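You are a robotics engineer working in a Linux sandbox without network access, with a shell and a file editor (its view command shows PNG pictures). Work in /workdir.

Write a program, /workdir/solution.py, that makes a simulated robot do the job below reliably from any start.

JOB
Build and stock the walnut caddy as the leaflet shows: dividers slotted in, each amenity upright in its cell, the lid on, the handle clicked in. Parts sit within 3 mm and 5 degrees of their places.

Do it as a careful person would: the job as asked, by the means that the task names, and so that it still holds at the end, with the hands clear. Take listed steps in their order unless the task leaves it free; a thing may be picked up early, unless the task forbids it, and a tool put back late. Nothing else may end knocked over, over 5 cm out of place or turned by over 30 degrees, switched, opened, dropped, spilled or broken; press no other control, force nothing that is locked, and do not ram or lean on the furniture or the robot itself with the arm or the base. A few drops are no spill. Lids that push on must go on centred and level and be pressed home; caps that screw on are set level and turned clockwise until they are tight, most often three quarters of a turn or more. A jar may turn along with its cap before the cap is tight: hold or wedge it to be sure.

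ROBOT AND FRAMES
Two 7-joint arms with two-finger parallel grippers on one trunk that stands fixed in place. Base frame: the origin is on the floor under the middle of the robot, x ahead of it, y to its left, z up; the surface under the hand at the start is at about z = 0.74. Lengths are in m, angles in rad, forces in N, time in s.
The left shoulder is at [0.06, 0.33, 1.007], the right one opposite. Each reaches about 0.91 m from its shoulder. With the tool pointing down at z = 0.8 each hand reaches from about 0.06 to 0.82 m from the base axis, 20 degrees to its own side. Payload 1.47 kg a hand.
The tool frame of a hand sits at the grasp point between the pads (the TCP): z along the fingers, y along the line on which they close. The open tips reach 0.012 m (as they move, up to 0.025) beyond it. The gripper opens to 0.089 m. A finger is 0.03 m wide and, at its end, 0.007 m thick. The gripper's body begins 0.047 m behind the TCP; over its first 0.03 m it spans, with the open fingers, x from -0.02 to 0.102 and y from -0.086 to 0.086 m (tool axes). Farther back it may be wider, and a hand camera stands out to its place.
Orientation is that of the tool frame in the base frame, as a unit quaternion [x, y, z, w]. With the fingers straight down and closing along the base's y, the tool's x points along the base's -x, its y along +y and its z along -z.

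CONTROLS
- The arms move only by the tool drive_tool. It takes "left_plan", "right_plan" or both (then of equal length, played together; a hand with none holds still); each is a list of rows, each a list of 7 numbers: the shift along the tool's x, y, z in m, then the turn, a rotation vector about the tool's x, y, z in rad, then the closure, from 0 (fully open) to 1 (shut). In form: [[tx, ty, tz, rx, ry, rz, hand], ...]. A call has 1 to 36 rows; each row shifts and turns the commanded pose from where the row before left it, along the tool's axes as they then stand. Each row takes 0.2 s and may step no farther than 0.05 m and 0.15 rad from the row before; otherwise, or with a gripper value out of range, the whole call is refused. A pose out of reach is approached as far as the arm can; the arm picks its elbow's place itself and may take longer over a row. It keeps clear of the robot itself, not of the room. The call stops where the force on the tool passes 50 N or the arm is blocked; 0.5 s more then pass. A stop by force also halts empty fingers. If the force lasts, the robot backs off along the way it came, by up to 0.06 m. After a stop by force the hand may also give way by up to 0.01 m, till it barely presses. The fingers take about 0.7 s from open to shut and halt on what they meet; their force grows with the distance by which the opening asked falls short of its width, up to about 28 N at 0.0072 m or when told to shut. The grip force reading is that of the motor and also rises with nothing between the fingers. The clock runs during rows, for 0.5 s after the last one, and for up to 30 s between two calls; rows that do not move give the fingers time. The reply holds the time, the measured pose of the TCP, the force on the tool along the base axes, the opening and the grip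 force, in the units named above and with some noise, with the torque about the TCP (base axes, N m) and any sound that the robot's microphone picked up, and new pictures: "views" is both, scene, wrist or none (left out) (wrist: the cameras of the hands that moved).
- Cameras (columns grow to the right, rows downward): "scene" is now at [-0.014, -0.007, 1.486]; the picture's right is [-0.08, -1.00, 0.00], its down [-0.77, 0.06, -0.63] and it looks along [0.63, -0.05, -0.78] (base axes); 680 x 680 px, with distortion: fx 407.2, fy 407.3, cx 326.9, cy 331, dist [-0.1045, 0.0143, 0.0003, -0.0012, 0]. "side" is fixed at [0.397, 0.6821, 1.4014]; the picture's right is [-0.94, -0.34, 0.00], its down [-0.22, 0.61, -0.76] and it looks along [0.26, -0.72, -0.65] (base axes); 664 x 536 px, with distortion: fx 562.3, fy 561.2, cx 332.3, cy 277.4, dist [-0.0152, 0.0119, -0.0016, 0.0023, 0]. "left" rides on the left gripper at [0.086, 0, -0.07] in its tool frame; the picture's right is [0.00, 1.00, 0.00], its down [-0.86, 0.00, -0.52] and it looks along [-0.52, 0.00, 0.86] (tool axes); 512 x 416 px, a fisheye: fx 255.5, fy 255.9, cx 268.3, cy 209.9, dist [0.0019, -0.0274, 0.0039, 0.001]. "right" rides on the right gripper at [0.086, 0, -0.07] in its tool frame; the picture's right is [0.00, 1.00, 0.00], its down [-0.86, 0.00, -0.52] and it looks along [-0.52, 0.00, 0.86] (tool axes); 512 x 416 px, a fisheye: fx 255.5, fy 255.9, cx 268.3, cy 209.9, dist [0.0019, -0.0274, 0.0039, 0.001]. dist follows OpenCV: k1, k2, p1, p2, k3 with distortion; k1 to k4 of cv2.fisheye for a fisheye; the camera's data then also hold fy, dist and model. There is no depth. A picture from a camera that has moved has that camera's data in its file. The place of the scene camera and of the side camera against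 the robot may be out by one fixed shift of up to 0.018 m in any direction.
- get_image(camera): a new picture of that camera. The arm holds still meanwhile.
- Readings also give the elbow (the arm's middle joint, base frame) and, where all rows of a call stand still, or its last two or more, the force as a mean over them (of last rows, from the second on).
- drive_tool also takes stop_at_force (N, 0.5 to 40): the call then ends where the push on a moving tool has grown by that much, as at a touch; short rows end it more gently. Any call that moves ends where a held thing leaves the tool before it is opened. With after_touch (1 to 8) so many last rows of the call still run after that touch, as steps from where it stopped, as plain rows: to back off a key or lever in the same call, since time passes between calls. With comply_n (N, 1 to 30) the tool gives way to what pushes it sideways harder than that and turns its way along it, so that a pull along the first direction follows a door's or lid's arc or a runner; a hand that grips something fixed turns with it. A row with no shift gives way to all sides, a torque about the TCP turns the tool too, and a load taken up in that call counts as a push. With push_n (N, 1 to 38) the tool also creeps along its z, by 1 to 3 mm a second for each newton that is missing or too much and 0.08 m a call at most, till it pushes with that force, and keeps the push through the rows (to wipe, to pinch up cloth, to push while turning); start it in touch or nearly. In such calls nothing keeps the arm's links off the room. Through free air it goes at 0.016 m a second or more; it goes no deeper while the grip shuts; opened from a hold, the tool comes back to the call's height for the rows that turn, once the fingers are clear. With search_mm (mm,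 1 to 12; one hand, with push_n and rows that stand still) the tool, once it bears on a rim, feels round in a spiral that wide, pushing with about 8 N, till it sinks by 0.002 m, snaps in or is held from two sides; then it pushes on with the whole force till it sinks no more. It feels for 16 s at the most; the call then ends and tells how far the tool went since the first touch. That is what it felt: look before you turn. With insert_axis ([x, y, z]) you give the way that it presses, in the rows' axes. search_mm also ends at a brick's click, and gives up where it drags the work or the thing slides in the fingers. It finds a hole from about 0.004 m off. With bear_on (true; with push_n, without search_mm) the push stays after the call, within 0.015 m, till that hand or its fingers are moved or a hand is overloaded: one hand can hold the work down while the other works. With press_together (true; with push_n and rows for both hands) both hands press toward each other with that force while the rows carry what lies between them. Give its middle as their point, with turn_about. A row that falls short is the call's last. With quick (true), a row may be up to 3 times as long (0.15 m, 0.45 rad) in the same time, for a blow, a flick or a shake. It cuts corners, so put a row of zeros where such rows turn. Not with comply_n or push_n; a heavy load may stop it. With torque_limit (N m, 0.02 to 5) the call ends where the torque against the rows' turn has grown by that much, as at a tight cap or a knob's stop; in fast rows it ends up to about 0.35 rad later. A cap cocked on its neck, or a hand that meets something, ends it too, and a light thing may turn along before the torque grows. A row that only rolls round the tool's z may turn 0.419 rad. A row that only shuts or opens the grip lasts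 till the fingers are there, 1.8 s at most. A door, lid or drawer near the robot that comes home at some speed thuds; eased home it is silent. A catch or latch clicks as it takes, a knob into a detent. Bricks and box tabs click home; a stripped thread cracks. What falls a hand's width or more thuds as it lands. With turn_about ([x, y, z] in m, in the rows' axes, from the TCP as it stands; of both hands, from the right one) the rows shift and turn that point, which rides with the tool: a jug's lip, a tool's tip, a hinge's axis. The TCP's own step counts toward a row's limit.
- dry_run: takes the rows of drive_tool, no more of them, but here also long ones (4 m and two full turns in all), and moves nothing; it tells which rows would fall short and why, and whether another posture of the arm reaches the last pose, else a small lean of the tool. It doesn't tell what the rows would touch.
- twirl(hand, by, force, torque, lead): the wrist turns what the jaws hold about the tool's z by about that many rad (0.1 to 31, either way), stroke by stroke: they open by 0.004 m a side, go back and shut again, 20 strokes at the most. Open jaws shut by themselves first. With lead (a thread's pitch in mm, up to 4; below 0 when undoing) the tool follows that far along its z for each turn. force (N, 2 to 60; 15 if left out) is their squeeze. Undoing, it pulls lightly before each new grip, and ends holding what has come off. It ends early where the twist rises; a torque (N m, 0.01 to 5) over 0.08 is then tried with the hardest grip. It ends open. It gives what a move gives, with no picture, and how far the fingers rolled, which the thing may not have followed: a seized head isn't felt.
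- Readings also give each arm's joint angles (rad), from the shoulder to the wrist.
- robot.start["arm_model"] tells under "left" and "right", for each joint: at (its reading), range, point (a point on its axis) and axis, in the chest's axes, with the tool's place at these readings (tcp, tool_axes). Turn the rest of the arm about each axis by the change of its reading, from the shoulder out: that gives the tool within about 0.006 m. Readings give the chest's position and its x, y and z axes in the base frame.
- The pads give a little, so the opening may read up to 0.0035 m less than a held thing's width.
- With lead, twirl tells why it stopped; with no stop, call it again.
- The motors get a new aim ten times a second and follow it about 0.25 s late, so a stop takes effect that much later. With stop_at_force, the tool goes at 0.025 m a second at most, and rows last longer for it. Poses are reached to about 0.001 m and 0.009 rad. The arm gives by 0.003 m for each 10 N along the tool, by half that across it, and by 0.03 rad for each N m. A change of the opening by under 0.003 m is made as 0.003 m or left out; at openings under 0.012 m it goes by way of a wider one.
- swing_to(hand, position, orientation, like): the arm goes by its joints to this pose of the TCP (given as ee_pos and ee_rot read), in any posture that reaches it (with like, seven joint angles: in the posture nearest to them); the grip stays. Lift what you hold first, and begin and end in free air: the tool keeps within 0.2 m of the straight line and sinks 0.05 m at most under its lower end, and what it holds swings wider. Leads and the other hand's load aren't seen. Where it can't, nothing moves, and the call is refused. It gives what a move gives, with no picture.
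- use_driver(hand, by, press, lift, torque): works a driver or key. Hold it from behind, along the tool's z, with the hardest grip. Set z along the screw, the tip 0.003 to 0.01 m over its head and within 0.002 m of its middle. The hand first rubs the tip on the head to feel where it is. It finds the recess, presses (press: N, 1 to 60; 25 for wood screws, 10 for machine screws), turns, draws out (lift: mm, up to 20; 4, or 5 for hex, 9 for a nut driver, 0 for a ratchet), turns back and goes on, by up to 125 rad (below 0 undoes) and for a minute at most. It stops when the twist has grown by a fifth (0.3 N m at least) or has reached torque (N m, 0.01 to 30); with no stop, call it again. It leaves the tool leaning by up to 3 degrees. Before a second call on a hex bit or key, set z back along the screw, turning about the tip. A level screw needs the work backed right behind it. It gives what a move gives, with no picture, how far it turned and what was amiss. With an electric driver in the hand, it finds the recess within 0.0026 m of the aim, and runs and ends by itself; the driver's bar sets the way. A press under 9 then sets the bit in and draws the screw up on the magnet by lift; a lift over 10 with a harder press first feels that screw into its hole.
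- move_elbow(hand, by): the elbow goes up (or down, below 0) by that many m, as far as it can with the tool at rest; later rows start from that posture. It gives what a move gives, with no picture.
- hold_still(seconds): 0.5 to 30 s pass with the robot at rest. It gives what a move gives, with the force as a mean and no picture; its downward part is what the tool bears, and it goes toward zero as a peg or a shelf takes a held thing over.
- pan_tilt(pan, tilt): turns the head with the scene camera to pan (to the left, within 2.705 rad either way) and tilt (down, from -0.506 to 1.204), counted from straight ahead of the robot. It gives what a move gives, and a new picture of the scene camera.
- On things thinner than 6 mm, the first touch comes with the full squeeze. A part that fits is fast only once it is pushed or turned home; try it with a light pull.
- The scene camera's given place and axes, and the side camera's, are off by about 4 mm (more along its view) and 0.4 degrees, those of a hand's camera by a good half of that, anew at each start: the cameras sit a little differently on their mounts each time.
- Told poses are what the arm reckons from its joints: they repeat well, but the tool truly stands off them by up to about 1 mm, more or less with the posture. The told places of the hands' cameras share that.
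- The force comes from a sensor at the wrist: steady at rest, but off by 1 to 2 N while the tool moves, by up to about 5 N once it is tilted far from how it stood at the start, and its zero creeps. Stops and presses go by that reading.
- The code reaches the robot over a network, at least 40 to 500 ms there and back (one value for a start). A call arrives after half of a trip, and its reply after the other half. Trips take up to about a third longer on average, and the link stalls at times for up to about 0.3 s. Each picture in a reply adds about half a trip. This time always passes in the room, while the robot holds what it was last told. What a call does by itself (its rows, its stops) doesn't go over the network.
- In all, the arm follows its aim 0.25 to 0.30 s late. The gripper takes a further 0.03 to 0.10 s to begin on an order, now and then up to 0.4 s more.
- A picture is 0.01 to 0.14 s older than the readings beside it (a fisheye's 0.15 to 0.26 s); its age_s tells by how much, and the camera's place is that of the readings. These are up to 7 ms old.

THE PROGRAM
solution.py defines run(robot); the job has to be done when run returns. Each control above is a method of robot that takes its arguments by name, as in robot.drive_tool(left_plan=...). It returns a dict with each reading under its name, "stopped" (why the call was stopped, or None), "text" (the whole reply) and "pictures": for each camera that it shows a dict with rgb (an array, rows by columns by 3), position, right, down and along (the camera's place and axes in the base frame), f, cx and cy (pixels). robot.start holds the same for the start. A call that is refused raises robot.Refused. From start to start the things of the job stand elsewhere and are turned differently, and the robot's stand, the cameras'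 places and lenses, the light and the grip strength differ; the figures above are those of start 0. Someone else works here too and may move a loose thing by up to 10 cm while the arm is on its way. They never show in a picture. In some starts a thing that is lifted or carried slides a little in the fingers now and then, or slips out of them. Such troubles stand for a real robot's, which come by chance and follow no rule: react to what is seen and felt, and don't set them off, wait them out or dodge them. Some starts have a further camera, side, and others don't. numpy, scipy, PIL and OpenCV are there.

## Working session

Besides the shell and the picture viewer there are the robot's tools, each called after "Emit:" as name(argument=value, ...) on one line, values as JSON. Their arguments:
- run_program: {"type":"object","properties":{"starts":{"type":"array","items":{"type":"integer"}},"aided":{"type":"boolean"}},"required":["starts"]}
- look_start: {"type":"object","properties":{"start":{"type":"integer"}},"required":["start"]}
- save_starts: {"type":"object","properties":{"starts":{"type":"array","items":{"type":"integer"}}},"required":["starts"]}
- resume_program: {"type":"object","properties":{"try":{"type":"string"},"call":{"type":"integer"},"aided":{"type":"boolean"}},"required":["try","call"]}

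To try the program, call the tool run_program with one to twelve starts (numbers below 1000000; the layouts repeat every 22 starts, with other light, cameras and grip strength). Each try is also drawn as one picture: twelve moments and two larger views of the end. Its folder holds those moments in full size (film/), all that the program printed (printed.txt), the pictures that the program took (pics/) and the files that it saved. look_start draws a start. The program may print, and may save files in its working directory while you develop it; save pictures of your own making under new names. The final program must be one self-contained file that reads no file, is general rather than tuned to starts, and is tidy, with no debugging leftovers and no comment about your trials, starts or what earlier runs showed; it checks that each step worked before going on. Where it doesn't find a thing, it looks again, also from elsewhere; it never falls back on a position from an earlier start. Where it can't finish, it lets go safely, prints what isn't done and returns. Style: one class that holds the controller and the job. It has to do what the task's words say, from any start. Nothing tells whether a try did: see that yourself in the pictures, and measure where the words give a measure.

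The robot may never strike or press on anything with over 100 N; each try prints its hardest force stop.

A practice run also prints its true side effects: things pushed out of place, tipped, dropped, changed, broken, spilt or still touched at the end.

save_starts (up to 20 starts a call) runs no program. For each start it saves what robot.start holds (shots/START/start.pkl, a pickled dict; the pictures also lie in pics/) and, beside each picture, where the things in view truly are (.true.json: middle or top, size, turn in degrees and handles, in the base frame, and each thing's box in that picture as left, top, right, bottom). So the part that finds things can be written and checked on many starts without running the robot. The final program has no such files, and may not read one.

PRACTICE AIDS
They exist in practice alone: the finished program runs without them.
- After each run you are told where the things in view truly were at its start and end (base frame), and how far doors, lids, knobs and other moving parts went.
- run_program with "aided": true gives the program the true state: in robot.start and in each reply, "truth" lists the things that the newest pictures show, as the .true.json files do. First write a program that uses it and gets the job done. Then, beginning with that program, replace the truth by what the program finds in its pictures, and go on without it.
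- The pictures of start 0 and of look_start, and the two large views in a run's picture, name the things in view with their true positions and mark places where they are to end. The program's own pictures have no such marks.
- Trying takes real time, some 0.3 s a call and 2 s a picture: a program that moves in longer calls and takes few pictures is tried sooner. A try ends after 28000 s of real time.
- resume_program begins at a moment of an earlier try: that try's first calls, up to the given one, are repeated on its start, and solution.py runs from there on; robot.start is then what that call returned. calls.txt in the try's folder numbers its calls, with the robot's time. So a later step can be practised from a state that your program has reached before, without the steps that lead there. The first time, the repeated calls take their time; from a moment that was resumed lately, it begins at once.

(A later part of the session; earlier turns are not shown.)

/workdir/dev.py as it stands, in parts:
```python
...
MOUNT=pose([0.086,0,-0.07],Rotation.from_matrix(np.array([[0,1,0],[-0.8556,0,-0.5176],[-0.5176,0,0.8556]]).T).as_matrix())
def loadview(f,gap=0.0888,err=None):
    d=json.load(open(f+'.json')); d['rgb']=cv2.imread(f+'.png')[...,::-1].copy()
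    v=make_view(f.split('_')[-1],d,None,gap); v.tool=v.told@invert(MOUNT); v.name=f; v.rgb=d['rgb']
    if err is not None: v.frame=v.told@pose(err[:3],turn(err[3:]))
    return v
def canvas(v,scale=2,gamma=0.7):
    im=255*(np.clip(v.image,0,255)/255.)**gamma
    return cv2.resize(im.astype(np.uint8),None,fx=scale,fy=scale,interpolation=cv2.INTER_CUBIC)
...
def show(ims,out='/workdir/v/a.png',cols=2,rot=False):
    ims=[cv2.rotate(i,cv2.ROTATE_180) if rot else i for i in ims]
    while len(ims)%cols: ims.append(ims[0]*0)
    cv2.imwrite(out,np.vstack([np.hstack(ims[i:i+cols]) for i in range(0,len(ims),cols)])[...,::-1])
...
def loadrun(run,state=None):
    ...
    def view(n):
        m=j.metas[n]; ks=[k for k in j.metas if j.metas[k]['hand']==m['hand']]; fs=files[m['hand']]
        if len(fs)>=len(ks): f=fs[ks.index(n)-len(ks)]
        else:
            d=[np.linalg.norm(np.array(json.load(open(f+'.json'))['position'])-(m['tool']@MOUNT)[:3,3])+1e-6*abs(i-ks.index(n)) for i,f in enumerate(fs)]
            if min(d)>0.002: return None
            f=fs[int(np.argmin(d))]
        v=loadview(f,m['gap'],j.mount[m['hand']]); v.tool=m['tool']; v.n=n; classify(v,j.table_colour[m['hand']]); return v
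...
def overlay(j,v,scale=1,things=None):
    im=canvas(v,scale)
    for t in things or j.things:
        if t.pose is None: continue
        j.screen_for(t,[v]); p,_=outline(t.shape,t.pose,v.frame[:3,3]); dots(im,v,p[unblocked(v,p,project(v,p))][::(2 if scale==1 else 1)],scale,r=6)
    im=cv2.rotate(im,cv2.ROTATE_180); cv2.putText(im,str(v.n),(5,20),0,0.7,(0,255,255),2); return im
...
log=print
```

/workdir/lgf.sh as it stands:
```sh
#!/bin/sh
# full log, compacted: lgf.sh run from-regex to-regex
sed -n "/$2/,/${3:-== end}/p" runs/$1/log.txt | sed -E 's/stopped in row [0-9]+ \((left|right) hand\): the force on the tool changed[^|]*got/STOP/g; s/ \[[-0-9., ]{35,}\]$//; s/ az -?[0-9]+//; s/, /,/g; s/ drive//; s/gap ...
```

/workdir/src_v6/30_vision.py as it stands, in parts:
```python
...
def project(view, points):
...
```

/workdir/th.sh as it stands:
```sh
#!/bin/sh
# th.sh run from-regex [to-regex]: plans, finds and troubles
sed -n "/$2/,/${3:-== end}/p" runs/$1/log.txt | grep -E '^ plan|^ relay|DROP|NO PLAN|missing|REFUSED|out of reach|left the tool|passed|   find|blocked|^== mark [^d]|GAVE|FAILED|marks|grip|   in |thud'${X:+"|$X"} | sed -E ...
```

Emit:
run_program(starts=[91,93,94,95,96,98,100,103,104,106,108,109])

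```text
start 91: the program ran to its end; ended at 1072 s after 496 calls; force stops 0; side effects: none; picture: runs/024_start91/film.png
truly, at the start (base frame, m): long divider middle [0.68, 0.035, 0.767], turned -90.0 degrees; long divider middle [0.718, 0.035, 0.767], turned -90.0 degrees; short divider middle [0.605, 0.345, 0.767], turned 0.0 degrees; short divider middle [0.605, 0.3, 0.767], turned 0.0 degrees; short divider middle [0.605, 0.255, 0.767], turned 0.0 degrees; mouth rinse middle [0.731, -0.272, 0.798], turned -110.0 degrees; hair balm middle [0.749, -0.129, 0.798], turned -131.0 degrees; bath foam middle [0.648, -0.29, 0.798], turned 3.0 degrees; hand cream middle [0.731, -0.2, 0.798], turned -65.0 degrees; sewing kit carton middle [0.569, -0.272, 0.785], turned -97.0 degrees; shoe sponge carton middle [0.65, -0.2, 0.785], turned -92.0 degrees; cotton buds carton middle [0.573, -0.207, 0.785], turned 47.0 degrees; shaving foam carton middle [0.65, -0.128, 0.785], turned -82.0 degrees; face scrub pot middle [0.401, -0.152, 0.763], turned 158.0 degrees; body butter pot middle [0.394, -0.283, 0.759], turned -91.0 degrees; foot soak pot middle [0.569, -0.128, 0.775], turned -90.0 degrees
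truly, at the end (base frame, m): long divider middle [0.532, 0.055, 0.777], turned -90.0 degrees; long divider middle [0.584, 0.055, 0.777], turned -90.0 degrees; short divider middle [0.558, 0.107, 0.777], turned 0.0 degrees; short divider middle [0.558, 0.055, 0.777], turned 0.0 degrees; short divider middle [0.558, 0.003, 0.777], turned 0.0 degrees; mouth rinse middle [0.61, 0.133, 0.808], turned -80.0 degrees; hair balm middle [0.612, 0.081, 0.808], turned -116.0 degrees; bath foam middle [0.61, 0.031, 0.808], turned 34.0 degrees; hand cream middle [0.611, -0.023, 0.808], turned -50.0 degrees; sewing kit carton middle [0.558, 0.134, 0.795], turned 0.0 degrees; shoe sponge carton middle [0.558, 0.082, 0.795], turned -90.0 degrees; cotton buds carton middle [0.558, 0.03, 0.795], turned 90.0 degrees; shaving foam carton middle [0.558, -0.023, 0.795], turned -90.0 degrees; face scrub pot middle [0.507, 0.133, 0.785], turned -175.0 degrees; body butter pot middle [0.506, 0.081, 0.785], turned -39.0 degrees; foot soak pot middle [0.506, 0.029, 0.785], turned -75.0 degrees
done [1, 1, 1, 1, 1, 1, 1, 1, 1, 1, 1, 1, 1, 1, 2, 3, 1, 1, 1]

start 93: the program ran to its end; ended at 1186 s after 528 calls; force stops 0; side effects: none; picture: runs/024_start93/film.png
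truly, at the start (base frame, m): long divider middle [0.68, 0.035, 0.767], turned -90.0 degrees; long divider middle [0.718, 0.035, 0.767], turned -90.0 degrees; short divider middle [0.605, 0.345, 0.767], turned 0.0 degrees; short divider middle [0.605, 0.3, 0.767], turned 0.0 degrees; short divider middle [0.605, 0.255, 0.767], turned 0.0 degrees; mouth rinse middle [0.767, -0.26, 0.798], turned 0.0 degrees; hair balm middle [0.749, -0.131, 0.798], turned -87.0 degrees; bath foam middle [0.623, -0.38, 0.756], turned -1.0 degrees; hand cream middle [0.731, -0.2, 0.798], turned -65.0 degrees; sewing kit carton middle [0.569, -0.272, 0.785], turned -97.0 degrees; shoe sponge carton middle [0.647, -0.214, 0.785], turned 143.0 degrees; cotton buds carton middle [0.569, -0.2, 0.785], turned -87.0 degrees; shaving foam carton middle [0.626, -0.151, 0.785], turned -103.0 degrees; face scrub pot middle [0.398, -0.136, 0.763], turned -129.0 degrees; body butter pot middle [0.403, -0.231, 0.763], turned -145.0 degrees; foot soak pot middle [0.569, -0.128, 0.775], turned -90.0 degrees
truly, at the end (base frame, m): long divider middle [0.532, 0.055, 0.777], turned -90.0 degrees; long divider middle [0.584, 0.055, 0.777], turned -90.0 degrees; short divider middle [0.558, 0.107, 0.777], turned 0.0 degrees; short divider middle [0.558, 0.055, 0.777], turned 0.0 degrees; short divider middle [0.558, 0.003, 0.777], turned 0.0 degrees; mouth rinse middle [0.611, 0.133, 0.808], turned 30.0 degrees; hair balm middle [0.61, 0.082, 0.808], turned -72.0 degrees; bath foam middle [0.612, 0.028, 0.808], turned 159.0 degrees; hand cream middle [0.611, -0.023, 0.808], turned -50.0 degrees; sewing kit carton middle [0.557, 0.134, 0.795], turned -1.0 degrees; shoe sponge carton middle [0.559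, 0.081, 0.795], turned -180.0 degrees; cotton buds carton middle [0.559, 0.03, 0.795], turned -90.0 degrees; shaving foam carton middle [0.558, -0.022, 0.795], turned -90.0 degrees; face scrub pot middle [0.507, 0.134, 0.785], turned -114.0 degrees; body butter pot middle [0.506, 0.081, 0.785], turned -116.0 degrees; foot soak pot middle [0.507, 0.029, 0.785], turned -75.0 degrees
done [1, 1, 1, 1, 1, 1, 1, 3, 1, 1, 1, 1, 1, 1, 1, 1, 1, 1, 1]

start 94: the program ran to its end; ended at 1215 s after 515 calls; force stops 0; side effects: none; picture: runs/024_start94/film.png
truly, at the start (base frame, m): long divider middle [0.68, -0.065, 0.767], turned -90.0 degrees; long divider middle [0.718, -0.065, 0.767], turned -90.0 degrees; short divider middle [0.605, 0.245, 0.767], turned 0.0 degrees; short divider middle [0.605, 0.2, 0.767], turned 0.0 degrees; short divider middle [0.605, 0.155, 0.767], turned 0.0 degrees; mouth rinse middle [0.761, -0.392, 0.798], turned 2.0 degrees; hair balm middle [0.708, -0.214, 0.798], turned 38.0 degrees; bath foam middle [0.665, -0.386, 0.798], turned -169.0 degrees; hand cream middle [0.83, -0.345, 0.756], turned -88.0 degrees; sewing kit carton middle [0.588, -0.382, 0.785], turned -85.0 degrees; shoe sponge carton middle [0.65, -0.3, 0.785], turned -92.0 degrees; cotton buds carton middle [0.569, -0.3, 0.785], turned -87.0 degrees; shaving foam carton middle [0.649, -0.212, 0.785], turned -20.0 degrees; face scrub pot middle [0.468, -0.326, 0.775], turned -64.0 degrees; body butter pot middle [0.429, -0.228, 0.763], turned 105.0 degrees; foot soak pot middle [0.569, -0.228, 0.775], turned -90.0 degrees
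truly, at the end (base frame, m): long divider middle [0.532, -0.045, 0.777], turned -90.0 degrees; long divider middle [0.584, -0.045, 0.777], turned -90.0 degrees; short divider middle [0.558, 0.007, 0.777], turned 0.0 degrees; short divider middle [0.558, -0.045, 0.777], turned 0.0 degrees; short divider middle [0.558, -0.097, 0.777], turned 0.0 degrees; mouth rinse middle [0.611, 0.034, 0.808], turned 46.0 degrees; hair balm middle [0.612, -0.019, 0.808], turned 52.0 degrees; bath foam middle [0.61, -0.071, 0.808], turned -139.0 degrees; hand cream middle [0.61, -0.124, 0.808], turned -130.0 degrees; sewing kit carton middle [0.559, 0.032, 0.795], turned -1.0 degrees; shoe sponge carton middle [0.558, -0.019, 0.795], turned -90.0 degrees; cotton buds carton middle [0.559, -0.071, 0.795], turned -90.0 degrees; shaving foam carton middle [0.558, -0.122, 0.795], turned 0.0 degrees; face scrub pot middle [0.506, 0.034, 0.785], turned -19.0 degrees; body butter pot middle [0.506, -0.017, 0.785], turned 122.0 degrees; foot soak pot middle [0.506, -0.069, 0.785], turned -77.0 degrees
done [1, 1, 1, 1, 1, 1, 1, 1, 3, 1, 3, 1, 1, 1, 1, 1, 1, 1, 1]

start 95: the program ran to its end; ended at 1010 s after 488 calls; force stops 0; side effects: none; picture: runs/024_start95/film.png
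truly, at the start (base frame, m): long divider middle [0.68, 0.085, 0.767], turned -90.0 degrees; long divider middle [0.718, 0.085, 0.767], turned -90.0 degrees; short divider middle [0.605, 0.395, 0.767], turned 0.0 degrees; short divider middle [0.605, 0.35, 0.767], turned 0.0 degrees; short divider middle [0.605, 0.305, 0.767], turned 0.0 degrees; mouth rinse middle [0.654, -0.334, 0.756], turned -4.0 degrees; hair balm middle [0.731, -0.078, 0.798], turned -95.0 degrees; bath foam middle [0.626, -0.242, 0.798], turned 105.0 degrees; hand cream middle [0.731, -0.15, 0.798], turned -65.0 degrees; sewing kit carton middle [0.569, -0.222, 0.785], turned -97.0 degrees; shoe sponge carton middle [0.672, -0.16, 0.785], turned -67.0 degrees; cotton buds carton middle [0.569, -0.15, 0.785], turned -87.0 degrees; shaving foam carton middle [0.666, -0.063, 0.785], turned 20.0 degrees; face scrub pot middle [0.488, -0.222, 0.775], turned -90.0 degrees; body butter pot middle [0.427, -0.051, 0.763], turned -19.0 degrees; foot soak pot middle [0.569, -0.078, 0.775], turned -90.0 degrees
truly, at the end (base frame, m): long divider middle [0.532, 0.105, 0.777], turned -90.0 degrees; long divider middle [0.584, 0.105, 0.777], turned -90.0 degrees; short divider middle [0.558, 0.157, 0.777], turned 0.0 degrees; short divider middle [0.558, 0.105, 0.777], turned 0.0 degrees; short divider middle [0.558, 0.054, 0.777], turned 0.0 degrees; mouth rinse middle [0.61, 0.183, 0.808], turned 143.0 degrees; hair balm middle [0.609, 0.13, 0.808], turned -80.0 degrees; bath foam middle [0.61, 0.08, 0.808], turned 139.0 degrees; hand cream middle [0.61, 0.028, 0.808], turned -50.0 degrees; sewing kit carton middle [0.558, 0.183, 0.795], turned 0.0 degrees; shoe sponge carton middle [0.557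, 0.132, 0.795], turned -90.0 degrees; cotton buds carton middle [0.558, 0.078, 0.795], turned -90.0 degrees; shaving foam carton middle [0.559, 0.028, 0.795], turned 0.0 degrees; face scrub pot middle [0.508, 0.183, 0.785], turned -60.0 degrees; body butter pot middle [0.506, 0.13, 0.785], turned -15.0 degrees; foot soak pot middle [0.506, 0.079, 0.785], turned -75.0 degrees
done [1, 2, 1, 1, 1, 1, 1, 3, 1, 1, 1, 1, 1, 1, 1, 1, 1, 1, 2]

start 96: the program ran to its end; ended at 1009 s after 464 calls; force stops 0; side effects: none; picture: runs/024_start96/film.png
truly, at the start (base frame, m): long divider middle [0.68, -0.015, 0.767], turned -90.0 degrees; long divider middle [0.718, -0.015, 0.767], turned -90.0 degrees; short divider middle [0.605, 0.295, 0.767], turned 0.0 degrees; short divider middle [0.605, 0.25, 0.767], turned 0.0 degrees; short divider middle [0.605, 0.205, 0.767], turned 0.0 degrees; mouth rinse middle [0.712, -0.349, 0.798], turned -33.0 degrees; hair balm middle [0.724, -0.201, 0.798], turned -136.0 degrees; bath foam middle [0.625, -0.308, 0.798], turned -109.0 degrees; hand cream middle [0.833, -0.28, 0.757], turned -89.0 degrees; sewing kit carton middle [0.569, -0.322, 0.785], turned -97.0 degrees; shoe sponge carton middle [0.656, -0.241, 0.785], turned -119.0 degrees; cotton buds carton middle [0.569, -0.25, 0.785], turned -87.0 degrees; shaving foam carton middle [0.645, -0.166, 0.785], turned 158.0 degrees; face scrub pot middle [0.487, -0.252, 0.775], turned 13.0 degrees; body butter pot middle [0.39, -0.213, 0.763], turned 168.0 degrees; foot soak pot middle [0.569, -0.178, 0.775], turned -90.0 degrees
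truly, at the end (base frame, m): long divider middle [0.532, 0.005, 0.777], turned -90.0 degrees; long divider middle [0.584, 0.005, 0.777], turned -90.0 degrees; short divider middle [0.558, 0.057, 0.777], turned 0.0 degrees; short divider middle [0.558, 0.005, 0.777], turned 0.0 degrees; short divider middle [0.558, -0.047, 0.777], turned 0.0 degrees; mouth rinse middle [0.611, 0.084, 0.808], turned 11.0 degrees; hair balm middle [0.611, 0.031, 0.808], turned -121.0 degrees; bath foam middle [0.611, -0.021, 0.808], turned -79.0 degrees; hand cream middle [0.61, -0.073, 0.808], turned 12.0 degrees; sewing kit carton middle [0.557, 0.083, 0.795], turned 0.0 degrees; shoe sponge carton middle [0.557, 0.031, 0.795], turned -90.0 degrees; cotton buds carton middle [0.558, -0.021, 0.795], turned -90.0 degrees; shaving foam carton middle [0.558, -0.072, 0.795], turned -180.0 degrees; face scrub pot middle [0.507, 0.084, 0.785], turned 42.0 degrees; body butter pot middle [0.507, 0.031, 0.785], turned -177.0 degrees; foot soak pot middle [0.506, -0.02, 0.785], turned -76.0 degrees
done [1, 3, 1, 1, 1, 1, 1, 1, 2, 1, 1, 1, 1, 1, 1, 1, 1, 1, 1]

start 98: the program ran to its end; ended at 1212 s after 563 calls; force stops 0; side effects: none; picture: runs/024_start98/film.png
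truly, at the start (base frame, m): long divider middle [0.68, 0.035, 0.767], turned -90.0 degrees; long divider middle [0.718, 0.035, 0.767], turned -90.0 degrees; short divider middle [0.605, 0.345, 0.767], turned 0.0 degrees; short divider middle [0.605, 0.3, 0.767], turned 0.0 degrees; short divider middle [0.605, 0.255, 0.767], turned 0.0 degrees; mouth rinse middle [0.748, -0.377, 0.756], turned 178.0 degrees; hair balm middle [0.713, -0.129, 0.798], turned -79.0 degrees; bath foam middle [0.673, -0.301, 0.798], turned -173.0 degrees; hand cream middle [0.731, -0.2, 0.798], turned -65.0 degrees; sewing kit carton middle [0.579, -0.298, 0.785], turned 82.0 degrees; shoe sponge carton middle [0.667, -0.19, 0.785], turned 138.0 degrees; cotton buds carton middle [0.569, -0.2, 0.785], turned -87.0 degrees; shaving foam carton middle [0.65, -0.128, 0.785], turned -82.0 degrees; face scrub pot middle [0.515, -0.248, 0.775], turned 178.0 degrees; body butter pot middle [0.477, -0.115, 0.775], turned -10.0 degrees; foot soak pot middle [0.569, -0.128, 0.775], turned -90.0 degrees
truly, at the end (base frame, m): long divider middle [0.533, 0.055, 0.777], turned -90.0 degrees; long divider middle [0.584, 0.055, 0.777], turned -90.0 degrees; short divider middle [0.559, 0.108, 0.777], turned 0.0 degrees; short divider middle [0.559, 0.055, 0.777], turned 0.0 degrees; short divider middle [0.559, 0.003, 0.777], turned 0.0 degrees; mouth rinse middle [0.612, 0.134, 0.808], turned -47.0 degrees; hair balm middle [0.61, 0.081, 0.808], turned -64.0 degrees; bath foam middle [0.611, 0.029, 0.808], turned -143.0 degrees; hand cream middle [0.611, -0.023, 0.808], turned -50.0 degrees; sewing kit carton middle [0.558, 0.133, 0.795], turned -180.0 degrees; shoe sponge carton middle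 [0.559, 0.082, 0.795], turned -180.0 degrees; cotton buds carton middle [0.559, 0.03, 0.795], turned -90.0 degrees; shaving foam carton middle [0.559, -0.022, 0.795], turned -90.0 degrees; face scrub pot middle [0.507, 0.133, 0.785], turned -147.0 degrees; body butter pot middle [0.506, 0.083, 0.785], turned 5.0 degrees; foot soak pot middle [0.507, 0.029, 0.785], turned -26.0 degrees
done [1, 1, 1, 2, 1, 5, 1, 1, 1, 2, 1, 1, 1, 1, 1, 1, 2, 1, 1]

start 100: the program ran to its end; ended at 1167 s after 553 calls; force stops 0; side effects: none; picture: runs/024_start100/film.png
truly, at the start (base frame, m): long divider middle [0.68, 0.035, 0.767], turned -90.0 degrees; long divider middle [0.718, 0.035, 0.767], turned -90.0 degrees; short divider middle [0.605, 0.345, 0.767], turned 0.0 degrees; short divider middle [0.605, 0.3, 0.767], turned 0.0 degrees; short divider middle [0.605, 0.255, 0.767], turned 0.0 degrees; mouth rinse middle [0.702, -0.295, 0.798], turned 171.0 degrees; hair balm middle [0.705, -0.127, 0.798], turned -6.0 degrees; bath foam middle [0.645, -0.38, 0.756], turned -174.0 degrees; hand cream middle [0.843, -0.203, 0.756], turned 89.0 degrees; sewing kit carton middle [0.569, -0.272, 0.785], turned -97.0 degrees; shoe sponge carton middle [0.65, -0.2, 0.785], turned -92.0 degrees; cotton buds carton middle [0.569, -0.2, 0.785], turned -87.0 degrees; shaving foam carton middle [0.634, -0.111, 0.785], turned -106.0 degrees; face scrub pot middle [0.402, -0.283, 0.759], turned 97.0 degrees; body butter pot middle [0.384, -0.182, 0.763], turned -35.0 degrees; foot soak pot middle [0.56, -0.111, 0.775], turned 66.0 degrees
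truly, at the end (base frame, m): long divider middle [0.532, 0.055, 0.777], turned -90.0 degrees; long divider middle [0.584, 0.055, 0.777], turned -90.0 degrees; short divider middle [0.558, 0.107, 0.777], turned 0.0 degrees; short divider middle [0.558, 0.055, 0.777], turned 0.0 degrees; short divider middle [0.558, 0.003, 0.777], turned 0.0 degrees; mouth rinse middle [0.61, 0.133, 0.808], turned -159.0 degrees; hair balm middle [0.61, 0.082, 0.808], turned 8.0 degrees; bath foam middle [0.61, 0.03, 0.808], turned -142.0 degrees; hand cream middle [0.612, -0.023, 0.808], turned 172.0 degrees; sewing kit carton middle [0.559, 0.133, 0.795], turned 0.0 degrees; shoe sponge carton middle [0.558, 0.081, 0.795], turned -90.0 degrees; cotton buds carton middle [0.559, 0.028, 0.795], turned -90.0 degrees; shaving foam carton middle [0.559, -0.023, 0.795], turned -90.0 degrees; face scrub pot middle [0.507, 0.133, 0.785], turned -128.0 degrees; body butter pot middle [0.507, 0.081, 0.785], turned -5.0 degrees; foot soak pot middle [0.506, 0.029, 0.785], turned 79.0 degrees
done [1, 1, 1, 1, 1, 1, 1, 1, 2, 1, 1, 1, 1, 2, 3, 1, 1, 1, 1]

start 103: the program ran to its end; ended at 1178 s after 544 calls; force stops 0; side effects: none; picture: runs/024_start103/film.png
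truly, at the start (base frame, m): long divider middle [0.73, 0.085, 0.767], turned -90.0 degrees; long divider middle [0.768, 0.085, 0.767], turned -90.0 degrees; short divider middle [0.655, 0.395, 0.767], turned 0.0 degrees; short divider middle [0.655, 0.35, 0.767], turned 0.0 degrees; short divider middle [0.655, 0.305, 0.767], turned 0.0 degrees; mouth rinse middle [0.879, -0.219, 0.756], turned 90.0 degrees; hair balm middle [0.788, -0.056, 0.798], turned -136.0 degrees; bath foam middle [0.676, -0.239, 0.798], turned -131.0 degrees; hand cream middle [0.757, -0.165, 0.798], turned -10.0 degrees; sewing kit carton middle [0.619, -0.222, 0.785], turned -97.0 degrees; shoe sponge carton middle [0.7, -0.15, 0.785], turned -92.0 degrees; cotton buds carton middle [0.619, -0.15, 0.785], turned -87.0 degrees; shaving foam carton middle [0.67, -0.079, 0.785], turned -138.0 degrees; face scrub pot middle [0.458, -0.262, 0.763], turned 176.0 degrees; body butter pot middle [0.448, -0.139, 0.763], turned 177.0 degrees; foot soak pot middle [0.755, -0.248, 0.775], turned 145.0 degrees
truly, at the end (base frame, m): long divider middle [0.582, 0.105, 0.777], turned -90.0 degrees; long divider middle [0.634, 0.105, 0.777], turned -90.0 degrees; short divider middle [0.608, 0.157, 0.777], turned 0.0 degrees; short divider middle [0.609, 0.105, 0.777], turned 0.0 degrees; short divider middle [0.608, 0.053, 0.777], turned 0.0 degrees; mouth rinse middle [0.661, 0.184, 0.808], turned -171.0 degrees; hair balm middle [0.661, 0.131, 0.808], turned -121.0 degrees; bath foam middle [0.66, 0.079, 0.808], turned -100.0 degrees; hand cream middle [0.66, 0.027, 0.808], turned 5.0 degrees; sewing kit carton middle [0.609, 0.183, 0.795], turned 0.0 degrees; shoe sponge carton middle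 [0.608, 0.131, 0.795], turned -90.0 degrees; cotton buds carton middle [0.61, 0.08, 0.795], turned -90.0 degrees; shaving foam carton middle [0.609, 0.027, 0.795], turned -180.0 degrees; face scrub pot middle [0.557, 0.184, 0.785], turned -149.0 degrees; body butter pot middle [0.556, 0.132, 0.785], turned -151.0 degrees; foot soak pot middle [0.558, 0.079, 0.785], turned 160.0 degrees
done [1, 1, 1, 1, 1, 3, 1, 1, 1, 1, 1, 2, 1, 1, 1, 3, 1, 2, 1]

start 104: the program ran to its end; ended at 1021 s after 367 calls; force stops 0; side effects: none; picture: runs/024_start104/film.png
truly, at the start (base frame, m): long divider middle [0.68, 0.035, 0.767], turned -90.0 degrees; long divider middle [0.718, 0.035, 0.767], turned -90.0 degrees; short divider middle [0.605, 0.345, 0.767], turned 0.0 degrees; short divider middle [0.605, 0.3, 0.767], turned 0.0 degrees; short divider middle [0.605, 0.255, 0.767], turned 0.0 degrees; mouth rinse middle [0.825, -0.25, 0.757], turned 90.0 degrees; hair balm middle [0.742, -0.105, 0.798], turned -107.0 degrees; bath foam middle [0.65, -0.272, 0.798], turned -80.0 degrees; hand cream middle [0.708, -0.199, 0.798], turned -35.0 degrees; sewing kit carton middle [0.712, -0.287, 0.785], turned -93.0 degrees; shoe sponge carton middle [0.65, -0.2, 0.785], turned -92.0 degrees; cotton buds carton middle [0.569, -0.2, 0.785], turned -87.0 degrees; shaving foam carton middle [0.65, -0.128, 0.785], turned -82.0 degrees; face scrub pot middle [0.41, -0.266, 0.758], turned 100.0 degrees; body butter pot middle [0.392, -0.21, 0.763], turned -175.0 degrees; foot soak pot middle [0.58, -0.262, 0.775], turned -128.0 degrees
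truly, at the end (base frame, m): long divider middle [0.532, 0.055, 0.777], turned -90.0 degrees; long divider middle [0.584, 0.055, 0.777], turned -90.0 degrees; short divider middle [0.557, 0.107, 0.777], turned 0.0 degrees; short divider middle [0.558, 0.055, 0.777], turned 0.0 degrees; short divider middle [0.558, 0.003, 0.777], turned 0.0 degrees; mouth rinse middle [0.825, -0.257, 0.756], turned 90.0 degrees; hair balm middle [0.742, -0.105, 0.798], turned -107.0 degrees; bath foam middle [0.65, -0.272, 0.798], turned -80.0 degrees; hand cream middle [0.708, -0.199, 0.798], turned -35.0 degrees; sewing kit carton middle [0.712, -0.287, 0.785], turned -93.0 degrees; shoe sponge carton middle [0.65, -0.2, 0.785], turned -92.0 degrees; cotton buds carton middle [0.569, -0.2, 0.785], turned -87.0 degrees; shaving foam carton middle [0.65, -0.128, 0.785], turned -82.0 degrees; face scrub pot middle [0.41, -0.266, 0.758], turned 100.0 degrees; body butter pot middle [0.392, -0.21, 0.763], turned -175.0 degrees; foot soak pot middle [0.58, -0.262, 0.775], turned -128.0 degrees
GAVE UP the mouth rinse won't go to its place

start 106: the program ran to its end; ended at 1246 s after 543 calls; force stops 0; side effects: none; picture: runs/024_start106/film.png
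truly, at the start (base frame, m): long divider middle [0.68, 0.035, 0.767], turned -90.0 degrees; long divider middle [0.718, 0.035, 0.767], turned -90.0 degrees; short divider middle [0.605, 0.345, 0.767], turned 0.0 degrees; short divider middle [0.605, 0.3, 0.767], turned 0.0 degrees; short divider middle [0.605, 0.255, 0.767], turned 0.0 degrees; mouth rinse middle [0.824, -0.307, 0.756], turned 91.0 degrees; hair balm middle [0.717, -0.119, 0.798], turned 171.0 degrees; bath foam middle [0.65, -0.272, 0.798], turned -80.0 degrees; hand cream middle [0.731, -0.2, 0.798], turned -65.0 degrees; sewing kit carton middle [0.569, -0.272, 0.785], turned -97.0 degrees; shoe sponge carton middle [0.65, -0.2, 0.785], turned -92.0 degrees; cotton buds carton middle [0.595, -0.2, 0.785], turned 14.0 degrees; shaving foam carton middle [0.65, -0.128, 0.785], turned -82.0 degrees; face scrub pot middle [0.421, -0.225, 0.763], turned -158.0 degrees; body butter pot middle [0.414, -0.158, 0.763], turned -121.0 degrees; foot soak pot middle [0.569, -0.128, 0.775], turned -90.0 degrees
truly, at the end (base frame, m): long divider middle [0.533, 0.055, 0.777], turned -90.0 degrees; long divider middle [0.585, 0.055, 0.777], turned -90.0 degrees; short divider middle [0.559, 0.107, 0.777], turned 0.0 degrees; short divider middle [0.559, 0.055, 0.777], turned 0.0 degrees; short divider middle [0.559, 0.003, 0.777], turned 0.0 degrees; mouth rinse middle [0.61, 0.133, 0.808], turned 83.0 degrees; hair balm middle [0.611, 0.082, 0.808], turned -174.0 degrees; bath foam middle [0.611, 0.029, 0.808], turned -50.0 degrees; hand cream middle [0.611, -0.023, 0.808], turned -50.0 degrees; sewing kit carton middle [0.559, 0.134, 0.795], turned 0.0 degrees; shoe sponge carton middle [0.558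, 0.082, 0.795], turned -1.0 degrees; cotton buds carton middle [0.559, 0.03, 0.795], turned 0.0 degrees; shaving foam carton middle [0.558, -0.023, 0.795], turned -90.0 degrees; face scrub pot middle [0.507, 0.133, 0.785], turned -128.0 degrees; body butter pot middle [0.507, 0.082, 0.785], turned -106.0 degrees; foot soak pot middle [0.506, 0.029, 0.785], turned -76.0 degrees
done [1, 1, 1, 1, 1, 2, 1, 1, 2, 1, 1, 1, 1, 2, 1, 1, 1, 1, 1]

start 108: the program ran to its end; ended at 1269 s after 564 calls; force stops 0; side effects: none; picture: runs/024_start108/film.png
truly, at the start (base frame, m): long divider middle [0.68, -0.015, 0.767], turned -90.0 degrees; long divider middle [0.718, -0.015, 0.767], turned -90.0 degrees; short divider middle [0.605, 0.295, 0.767], turned 0.0 degrees; short divider middle [0.605, 0.25, 0.767], turned 0.0 degrees; short divider middle [0.605, 0.205, 0.767], turned 0.0 degrees; mouth rinse middle [0.764, -0.321, 0.798], turned -56.0 degrees; hair balm middle [0.734, -0.166, 0.798], turned 85.0 degrees; bath foam middle [0.638, -0.339, 0.798], turned 54.0 degrees; hand cream middle [0.702, -0.263, 0.798], turned 13.0 degrees; sewing kit carton middle [0.569, -0.322, 0.785], turned -97.0 degrees; shoe sponge carton middle [0.624, -0.263, 0.785], turned -172.0 degrees; cotton buds carton middle [0.569, -0.25, 0.785], turned -87.0 degrees; shaving foam carton middle [0.65, -0.178, 0.785], turned -82.0 degrees; face scrub pot middle [0.493, -0.392, 0.758], turned 177.0 degrees; body butter pot middle [0.392, -0.3, 0.763], turned 71.0 degrees; foot soak pot middle [0.569, -0.178, 0.775], turned -90.0 degrees
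truly, at the end (base frame, m): long divider middle [0.532, 0.005, 0.777], turned -90.0 degrees; long divider middle [0.584, 0.005, 0.777], turned -90.0 degrees; short divider middle [0.558, 0.057, 0.777], turned 0.0 degrees; short divider middle [0.558, 0.005, 0.777], turned 0.0 degrees; short divider middle [0.558, -0.047, 0.777], turned 0.0 degrees; mouth rinse middle [0.609, 0.083, 0.808], turned -11.0 degrees; hair balm middle [0.609, 0.031, 0.808], turned 101.0 degrees; bath foam middle [0.61, -0.021, 0.808], turned 83.0 degrees; hand cream middle [0.611, -0.072, 0.808], turned 27.0 degrees; sewing kit carton middle [0.558, 0.083, 0.795], turned 0.0 degrees; shoe sponge carton middle [0.559, 0.031, 0.795], turned -90.0 degrees; cotton buds carton middle [0.558, -0.021, 0.795], turned -90.0 degrees; shaving foam carton middle [0.558, -0.073, 0.795], turned -90.0 degrees; face scrub pot middle [0.507, 0.083, 0.785], turned -146.0 degrees; body butter pot middle [0.507, 0.032, 0.785], turned 101.0 degrees; foot soak pot middle [0.506, -0.02, 0.785], turned -75.0 degrees
done [1, 1, 1, 1, 1, 2, 1, 4, 1, 1, 1, 1, 1, 1, 2, 1, 1, 3, 1]

start 109: the program ran to its end; ended at 943 s after 465 calls; force stops 0; side effects: none; picture: runs/024_start109/film.png
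truly, at the start (base frame, m): long divider middle [0.68, 0.085, 0.767], turned -90.0 degrees; long divider middle [0.718, 0.085, 0.767], turned -90.0 degrees; short divider middle [0.605, 0.395, 0.767], turned 0.0 degrees; short divider middle [0.605, 0.35, 0.767], turned 0.0 degrees; short divider middle [0.605, 0.305, 0.767], turned 0.0 degrees; mouth rinse middle [0.761, -0.239, 0.798], turned 27.0 degrees; hair balm middle [0.71, -0.07, 0.798], turned -130.0 degrees; bath foam middle [0.65, -0.222, 0.798], turned -80.0 degrees; hand cream middle [0.744, -0.157, 0.798], turned 72.0 degrees; sewing kit carton middle [0.569, -0.222, 0.785], turned -97.0 degrees; shoe sponge carton middle [0.655, -0.14, 0.785], turned -146.0 degrees; cotton buds carton middle [0.569, -0.15, 0.785], turned -87.0 degrees; shaving foam carton middle [0.637, -0.056, 0.785], turned -85.0 degrees; face scrub pot middle [0.403, -0.076, 0.759], turned 89.0 degrees; body butter pot middle [0.393, -0.147, 0.763], turned -64.0 degrees; foot soak pot middle [0.569, -0.078, 0.775], turned -90.0 degrees
truly, at the end (base frame, m): long divider middle [0.532, 0.105, 0.777], turned -90.0 degrees; long divider middle [0.584, 0.105, 0.777], turned -90.0 degrees; short divider middle [0.558, 0.157, 0.777], turned 0.0 degrees; short divider middle [0.558, 0.105, 0.777], turned 0.0 degrees; short divider middle [0.558, 0.053, 0.777], turned 0.0 degrees; mouth rinse middle [0.61, 0.183, 0.808], turned 72.0 degrees; hair balm middle [0.611, 0.13, 0.808], turned -115.0 degrees; bath foam middle [0.611, 0.079, 0.808], turned -50.0 degrees; hand cream middle [0.61, 0.028, 0.808], turned 86.0 degrees; sewing kit carton middle [0.558, 0.185, 0.795], turned 0.0 degrees; shoe sponge carton middle [0.559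, 0.131, 0.795], turned -90.0 degrees; cotton buds carton middle [0.558, 0.08, 0.795], turned -90.0 degrees; shaving foam carton middle [0.558, 0.028, 0.795], turned -90.0 degrees; face scrub pot middle [0.506, 0.184, 0.785], turned 33.0 degrees; body butter pot middle [0.506, 0.131, 0.785], turned -34.0 degrees; foot soak pot middle [0.505, 0.079, 0.785], turned -76.0 degrees
done [1, 1, 1, 1, 1, 1, 1, 1, 1, 1, 1, 1, 1, 1, 3, 1, 1, 1, 1]
```

```bash
cd /workdir; N=22 W=190 X=track ./th.sh 024_start104 "misfit mouth rinse" | cut -c1-190
```

```text
plan mouth rinse aside r (sl19 w3.3 r2.8)>(sl20 w2.3 r3.9) c1.5 g7
track mouth rinse [.778 -.250 .757] tilt 89.3 yaw 177.1 0.96 moved [ 0.6 -1. 0.1]
find mouth rinse 3 [.778 -.257 .755] tilt 88.9 yaw -180.0 0.96
plan mouth rinse aside r (sl19 w3.2 r0.2)>(sl20 w2.3 r3.9) c2.8 g7
track mouth rinse [.778 -.257 .756] tilt 88.5 yaw -179.7 0.97 moved [ 0.3 -0.1 0.3]
find mouth rinse 2 [.778 -.257 .756] tilt 87.7 yaw -179.9 1.03
plan mouth rinse aside r (sl18 w3.2 r2.8)>(sl20 w2.3 r3.9) c4.1 g7
track mouth rinse [.778 -.257 .757] tilt 88.0 yaw -179.3 0.96 moved [ 0.5 -0.1 -0.3]
find mouth rinse 3 [.778 -.256 .756] tilt 88.2 yaw -179.8 1.01
plan mouth rinse aside r (sl18 w3.2 r1.6)>(sl20 w2.3 r3.9) c5.4 g7
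track mouth rinse [.779 -.257 .756] tilt 88.4 yaw 180.0 1.01 moved [ 0.7 -0.6 -0.1]
find mouth rinse 3 [.778 -.257 .756] tilt 88.4 yaw -180.0 0.99
plan mouth rinse aside r (sl18 w3.2 r1.2)>(sl20 w2.3 r3.9) c6.7 g7
track mouth rinse [.779 -.257 .756] tilt 88.5 yaw 178.7 0.98 moved [ 0.6 -0.3 -0. ]
find mouth rinse 2 [.778 -.257 .756] tilt 87.7 yaw 179.3 1.03
plan mouth rinse aside r (sl18 w3.2 r2.9)>(sl20 w2.3 r3.9) c8.0 g7
track mouth rinse [.778 -.257 .757] tilt 88.1 yaw 179.2 0.96 moved [ 0.5 -0.4 -0.3]
find mouth rinse 3 [.778 -.256 .755] tilt 89.1 yaw -179.4 1.03
plan mouth rinse aside r (sl19 w3.2 r-0.2)>(sl20 w2.3 r3.9) c9.3 g7
track mouth rinse [.779 -.257 .756] tilt 88.7 yaw 179.9 0.99 moved [ 0.9 -0.5 0.4]
find mouth rinse 3 [.778 -.257 .755] tilt 88.4 yaw -179.6 0.97
plan mouth rinse aside r (sl18 w3.2 r1.3)>(sl20 w2.3 r3.9) c10.6 g7
```

```bash
cd /workdir; cat > ends.py <<'E'
"""ends.py RUN: the last close picture of the caddy from each try"""
from dev import *
ims=[]
for d in sorted(glob.glob('runs/%s_*'%sys.argv[1]),key=lambda d:int(d.split('start')[1])):
    fs=sorted(glob.glob(d+'/pics/*.json'),key=lambda f:int(os.path.basename(f).split('_')[0]))
    v=loadview(fs[int(sys.argv[2]) if len(sys.argv)>2 else -1][:-5]); 
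    im=canvas(v,1.5,0.75); a=v.frame[:3,:3]@np.linalg.inv(MOUNT[:3,:3])@np.array([-0.39,0,0.92]); p=v.frame[:3,3]+a*(0.80-v.frame[2,3])/a[2]; u=project(v,p)*1.5
    im=cv2.rotate(cv2.getRectSubPix(im,(440,380),(float(u[0]),float(u[1]))),cv2.ROTATE_180); cv2.putText(im,d.split('start')[1],(5,22),0,0.8,(0,255,255),2); ims.append(im)
show(ims,cols=4 if len(ims)>6 else 3)
E
python ends.py 024
```

```text
(no output)
```

```bash
cd /workdir; W=130 N=16 ./lgf.sh 024_start104 "plan mouth rinse"; grep -h "leaflet" runs/024_*/log.txt | cut -c1-100
```

```text
 plan mouth rinse aside r (sl19 w3.3 r2.8)>(sl20 w2.3 r3.9) c1.5 g7
  #212 t519 l [0.5532,0.109,1.0292] e[0.5 0.2 -0.8|1 1 -0] F [0.2,0.2,-0.8] T [-0.02,0.04,0.0] 0.0141 0.1
  #213 t523 swing l [0.3998,0.4196,1.0302]  F [0.1,0.4,-0.6] T [-0.05,0.02,0.0] 0.0141 0.0
  #214 t530 r [0.8055,-0.2498,0.8315] e[-0.2 -0.0 0.0|4 1 2] F [-0.1,0.4,0.3] T [-0.06,-0.02,-0.02] 0.0414 0.1
   track mouth rinse [0.7785 -0.2507 0.7573] tilt 89.3 yaw 177.1 0.96 moved [ 0.6 -1.   0.1]
  #216 t533 r [0.8065,-0.2496,0.8015] e[0.1 0.8 -0.0|4 -1 -2] F [-0.5,0.7,0.7] T [-0.06,-0.03,-0.01] 0.0414 0.5
  #217 t534 r [0.8063,-0.2494,0.7993] e[-0.1 1.0 27.8|4 1 -2] F [-2.0,0.3,0.3] T [-0.06,0.03,0.02] 0.0414 0.1 STOP
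  #218 t536 r [0.8055,-0.2502,0.8318] e[-0.2 -0.4 0.3|-6 -1 0] F [-0.4,0.3,0.3] T [-0.04,-0.05,-0.02] 0.0414 0.0
  #219 t542 r [0.7777,-0.226,0.8762] e[-0.4 -0.9 -0.2|-6 -0 3] F [-0.2,0.7,0.4] T [-0.07,-0.01,-0.04] 0.0888 0.1
  #221 t545 r [0.7686,-0.1657,0.9111] e[-0.6 -0.7 -0.1|-8 -4 2] F [-0.1,0.5,0.5] T [-0.04,0.0,-0.02] 0.0888 0.1
  #223 t549 r [0.5857,-0.2084,1.0292] e[-0.2 -0.7 -0.8|-2 -2 1] F [-0.2,0.6,0.4] T [-0.04,-0.03,-0.01] 0.0888 0.1
  #224 t554 swing r [0.5992,-0.3015,1.0304]  F [-0.5,-0.1,0.2] T [0.01,-0.06,-0.03] 0.0888 0.0
  #225 t557 r [0.7912,-0.2902,0.8763] e[0.1 1.0 -0.1|1 -1 0] F [-0.5,0.1,0.1] T [-0.01,-0.08,-0.04] 0.0888 0.1
   find mouth rinse 3 [0.7784 -0.2577 0.7558] tilt 88.9 yaw -180.0 0.96
   find mouth rinse 3 [0.7784 -0.2577 0.7558] tilt 88.9 yaw -180.0 0.96
   misfit mouth rinse 448.5 91.1
leaflet [ 0.2432 -0.0066 -0.012 ] [0.8011 0.0483 0.7396] tilt 0.0 az 48 yaw 1.4 0.9042553191489362
leaflet [ 0.2364 -0.0024 -0.012 ] [0.8439 0.1032 0.7402] tilt 0.0 az -30 yaw 0.5 0.5387673956262425
leaflet [ 0.2425  0.0108 -0.012 ] [0.7994 0.0649 0.7383] tilt 0.0 az 76 yaw 0.9 0.5202127659574468
leaflet [ 0.2422 -0.0085 -0.012 ] [0.8001 0.0469 0.7390] tilt 0.0 az -43 yaw -0.6 0.8609625668449198
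leaflet [ 0.2448 -0.0006 -0.012 ] [0.8033 0.0040 0.7405] tilt 0.0 az -123 yaw -0.6 0.836538461538461
leaflet [ 0.2427 -0.0347 -0.012 ] [0.8004 0.0714 0.7402] tilt 0.0 az -45 yaw 0.8 0.8614393125671321
leaflet [ 0.2323 -0.0206 -0.012 ] [0.7898 0.0345 0.7393] tilt 0.0 az 5 yaw -0.0 0.7940552016985138
leaflet [ 0.2318 -0.0175 -0.012 ] [0.7906 0.0367 0.7408] tilt 0.0 az -16 yaw -0.0 0.5894179894179894
leaflet [ 0.241   0.0007 -0.012 ] [0.7996 -0.0444 0.7403] tilt 0.0 az 118 yaw 1.4 0.7801268498942917
leaflet [ 0.2438 -0.0284 -0.012 ] [0.8013 0.0778 0.7393] tilt 0.0 az -34 yaw -0.2 0.7687296416938111
leaflet [ 0.2327 -0.02   -0.012 ] [0.7905 -0.0146 0.7397] tilt 0.0 az 57 yaw 0.0 0.8259958071278826
leaflet [ 0.2444  0.0175 -0.012 ] [0.8032 0.0724 0.7399] tilt 0.0 az -175 yaw -0.1 0.800639658848614
```

View /workdir/v/a.png

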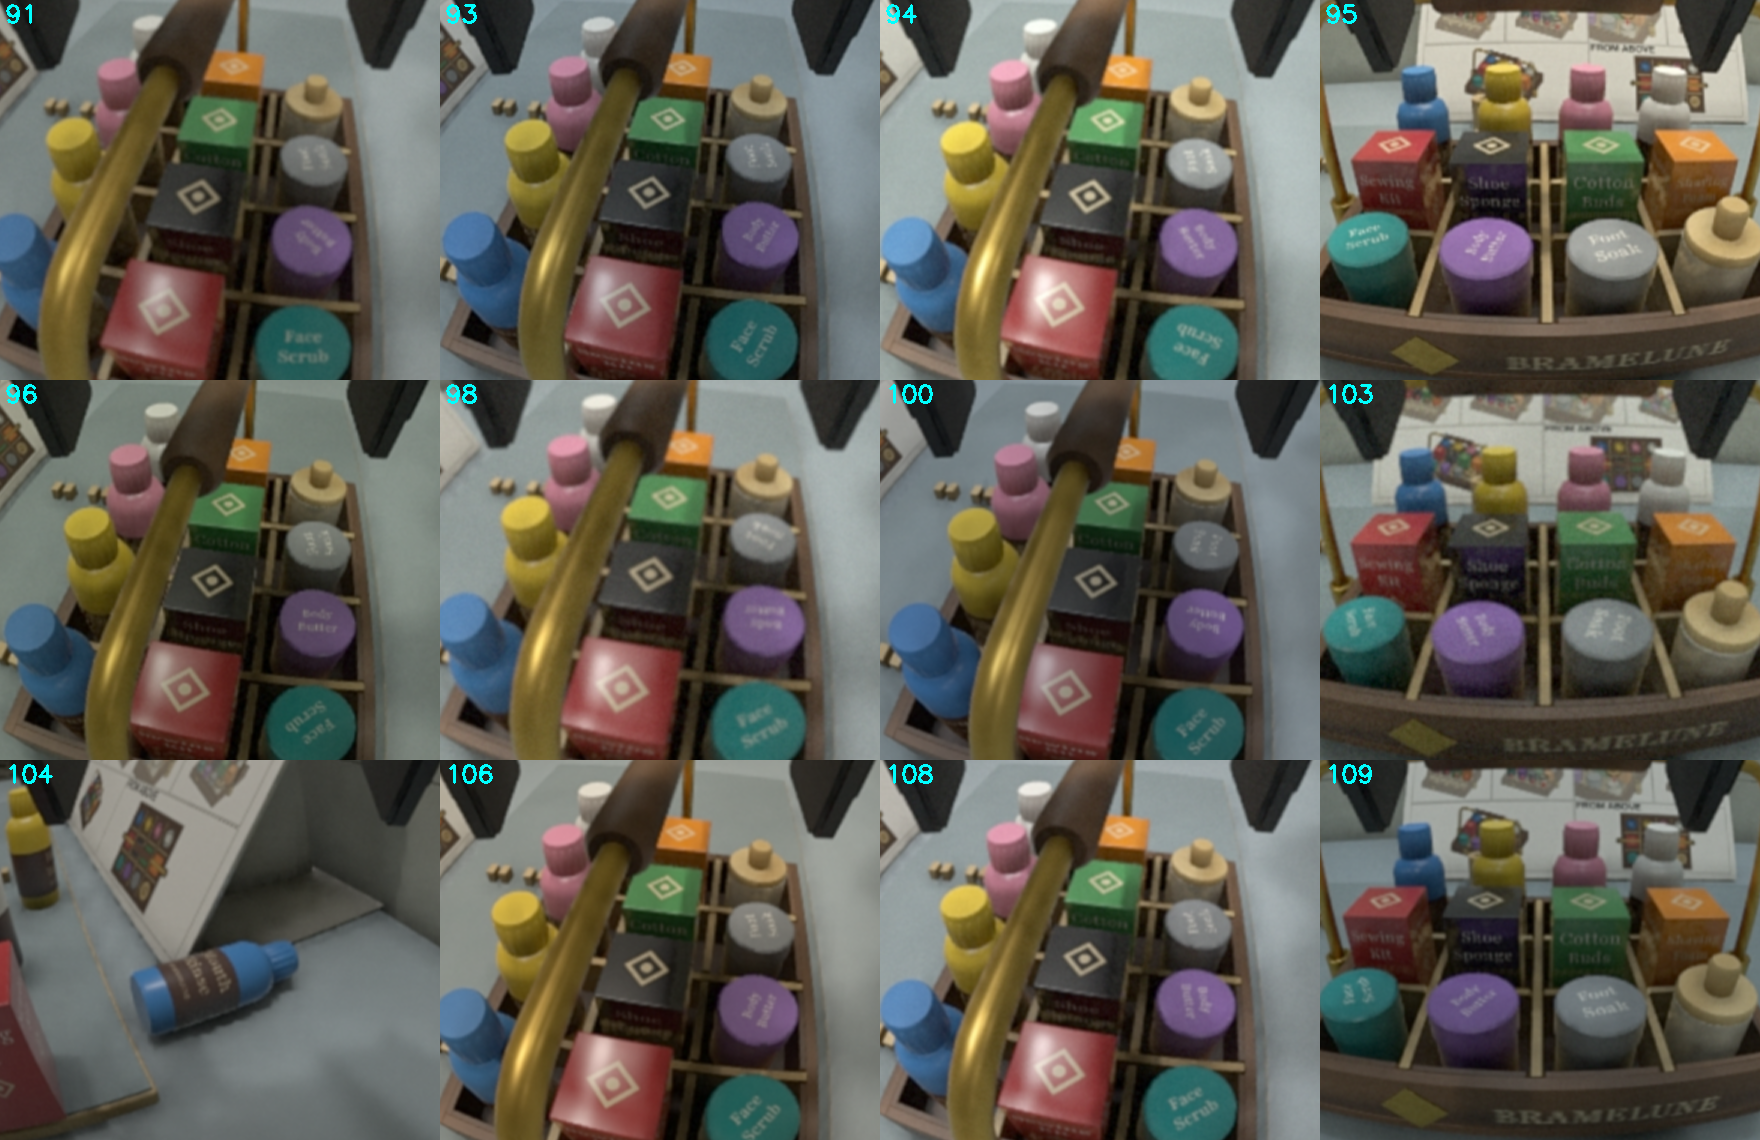

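```bash
cd /workdir; cat > t.py <<'E'
from dev import *
ims=[]
for run in sorted(glob.glob('runs/024_*')):
    L=[l for l in open(run+'/log.txt') if l.startswith('leaflet')][0]; s=float(L.split()[-1])
    if s<0.7:
        j=loadrun(run[5:]); ns=list(j.metas); ims+=[overlay(j,j.view(n),1,[j.leaflet]) for n in (ns[2],ns[6])]; print(run,s)
show(ims,cols=2)
E
python t.py
```

```text
runs/024_start103 0.5387673956262425
runs/024_start104 0.5202127659574468
runs/024_start93 0.5894179894179894
```

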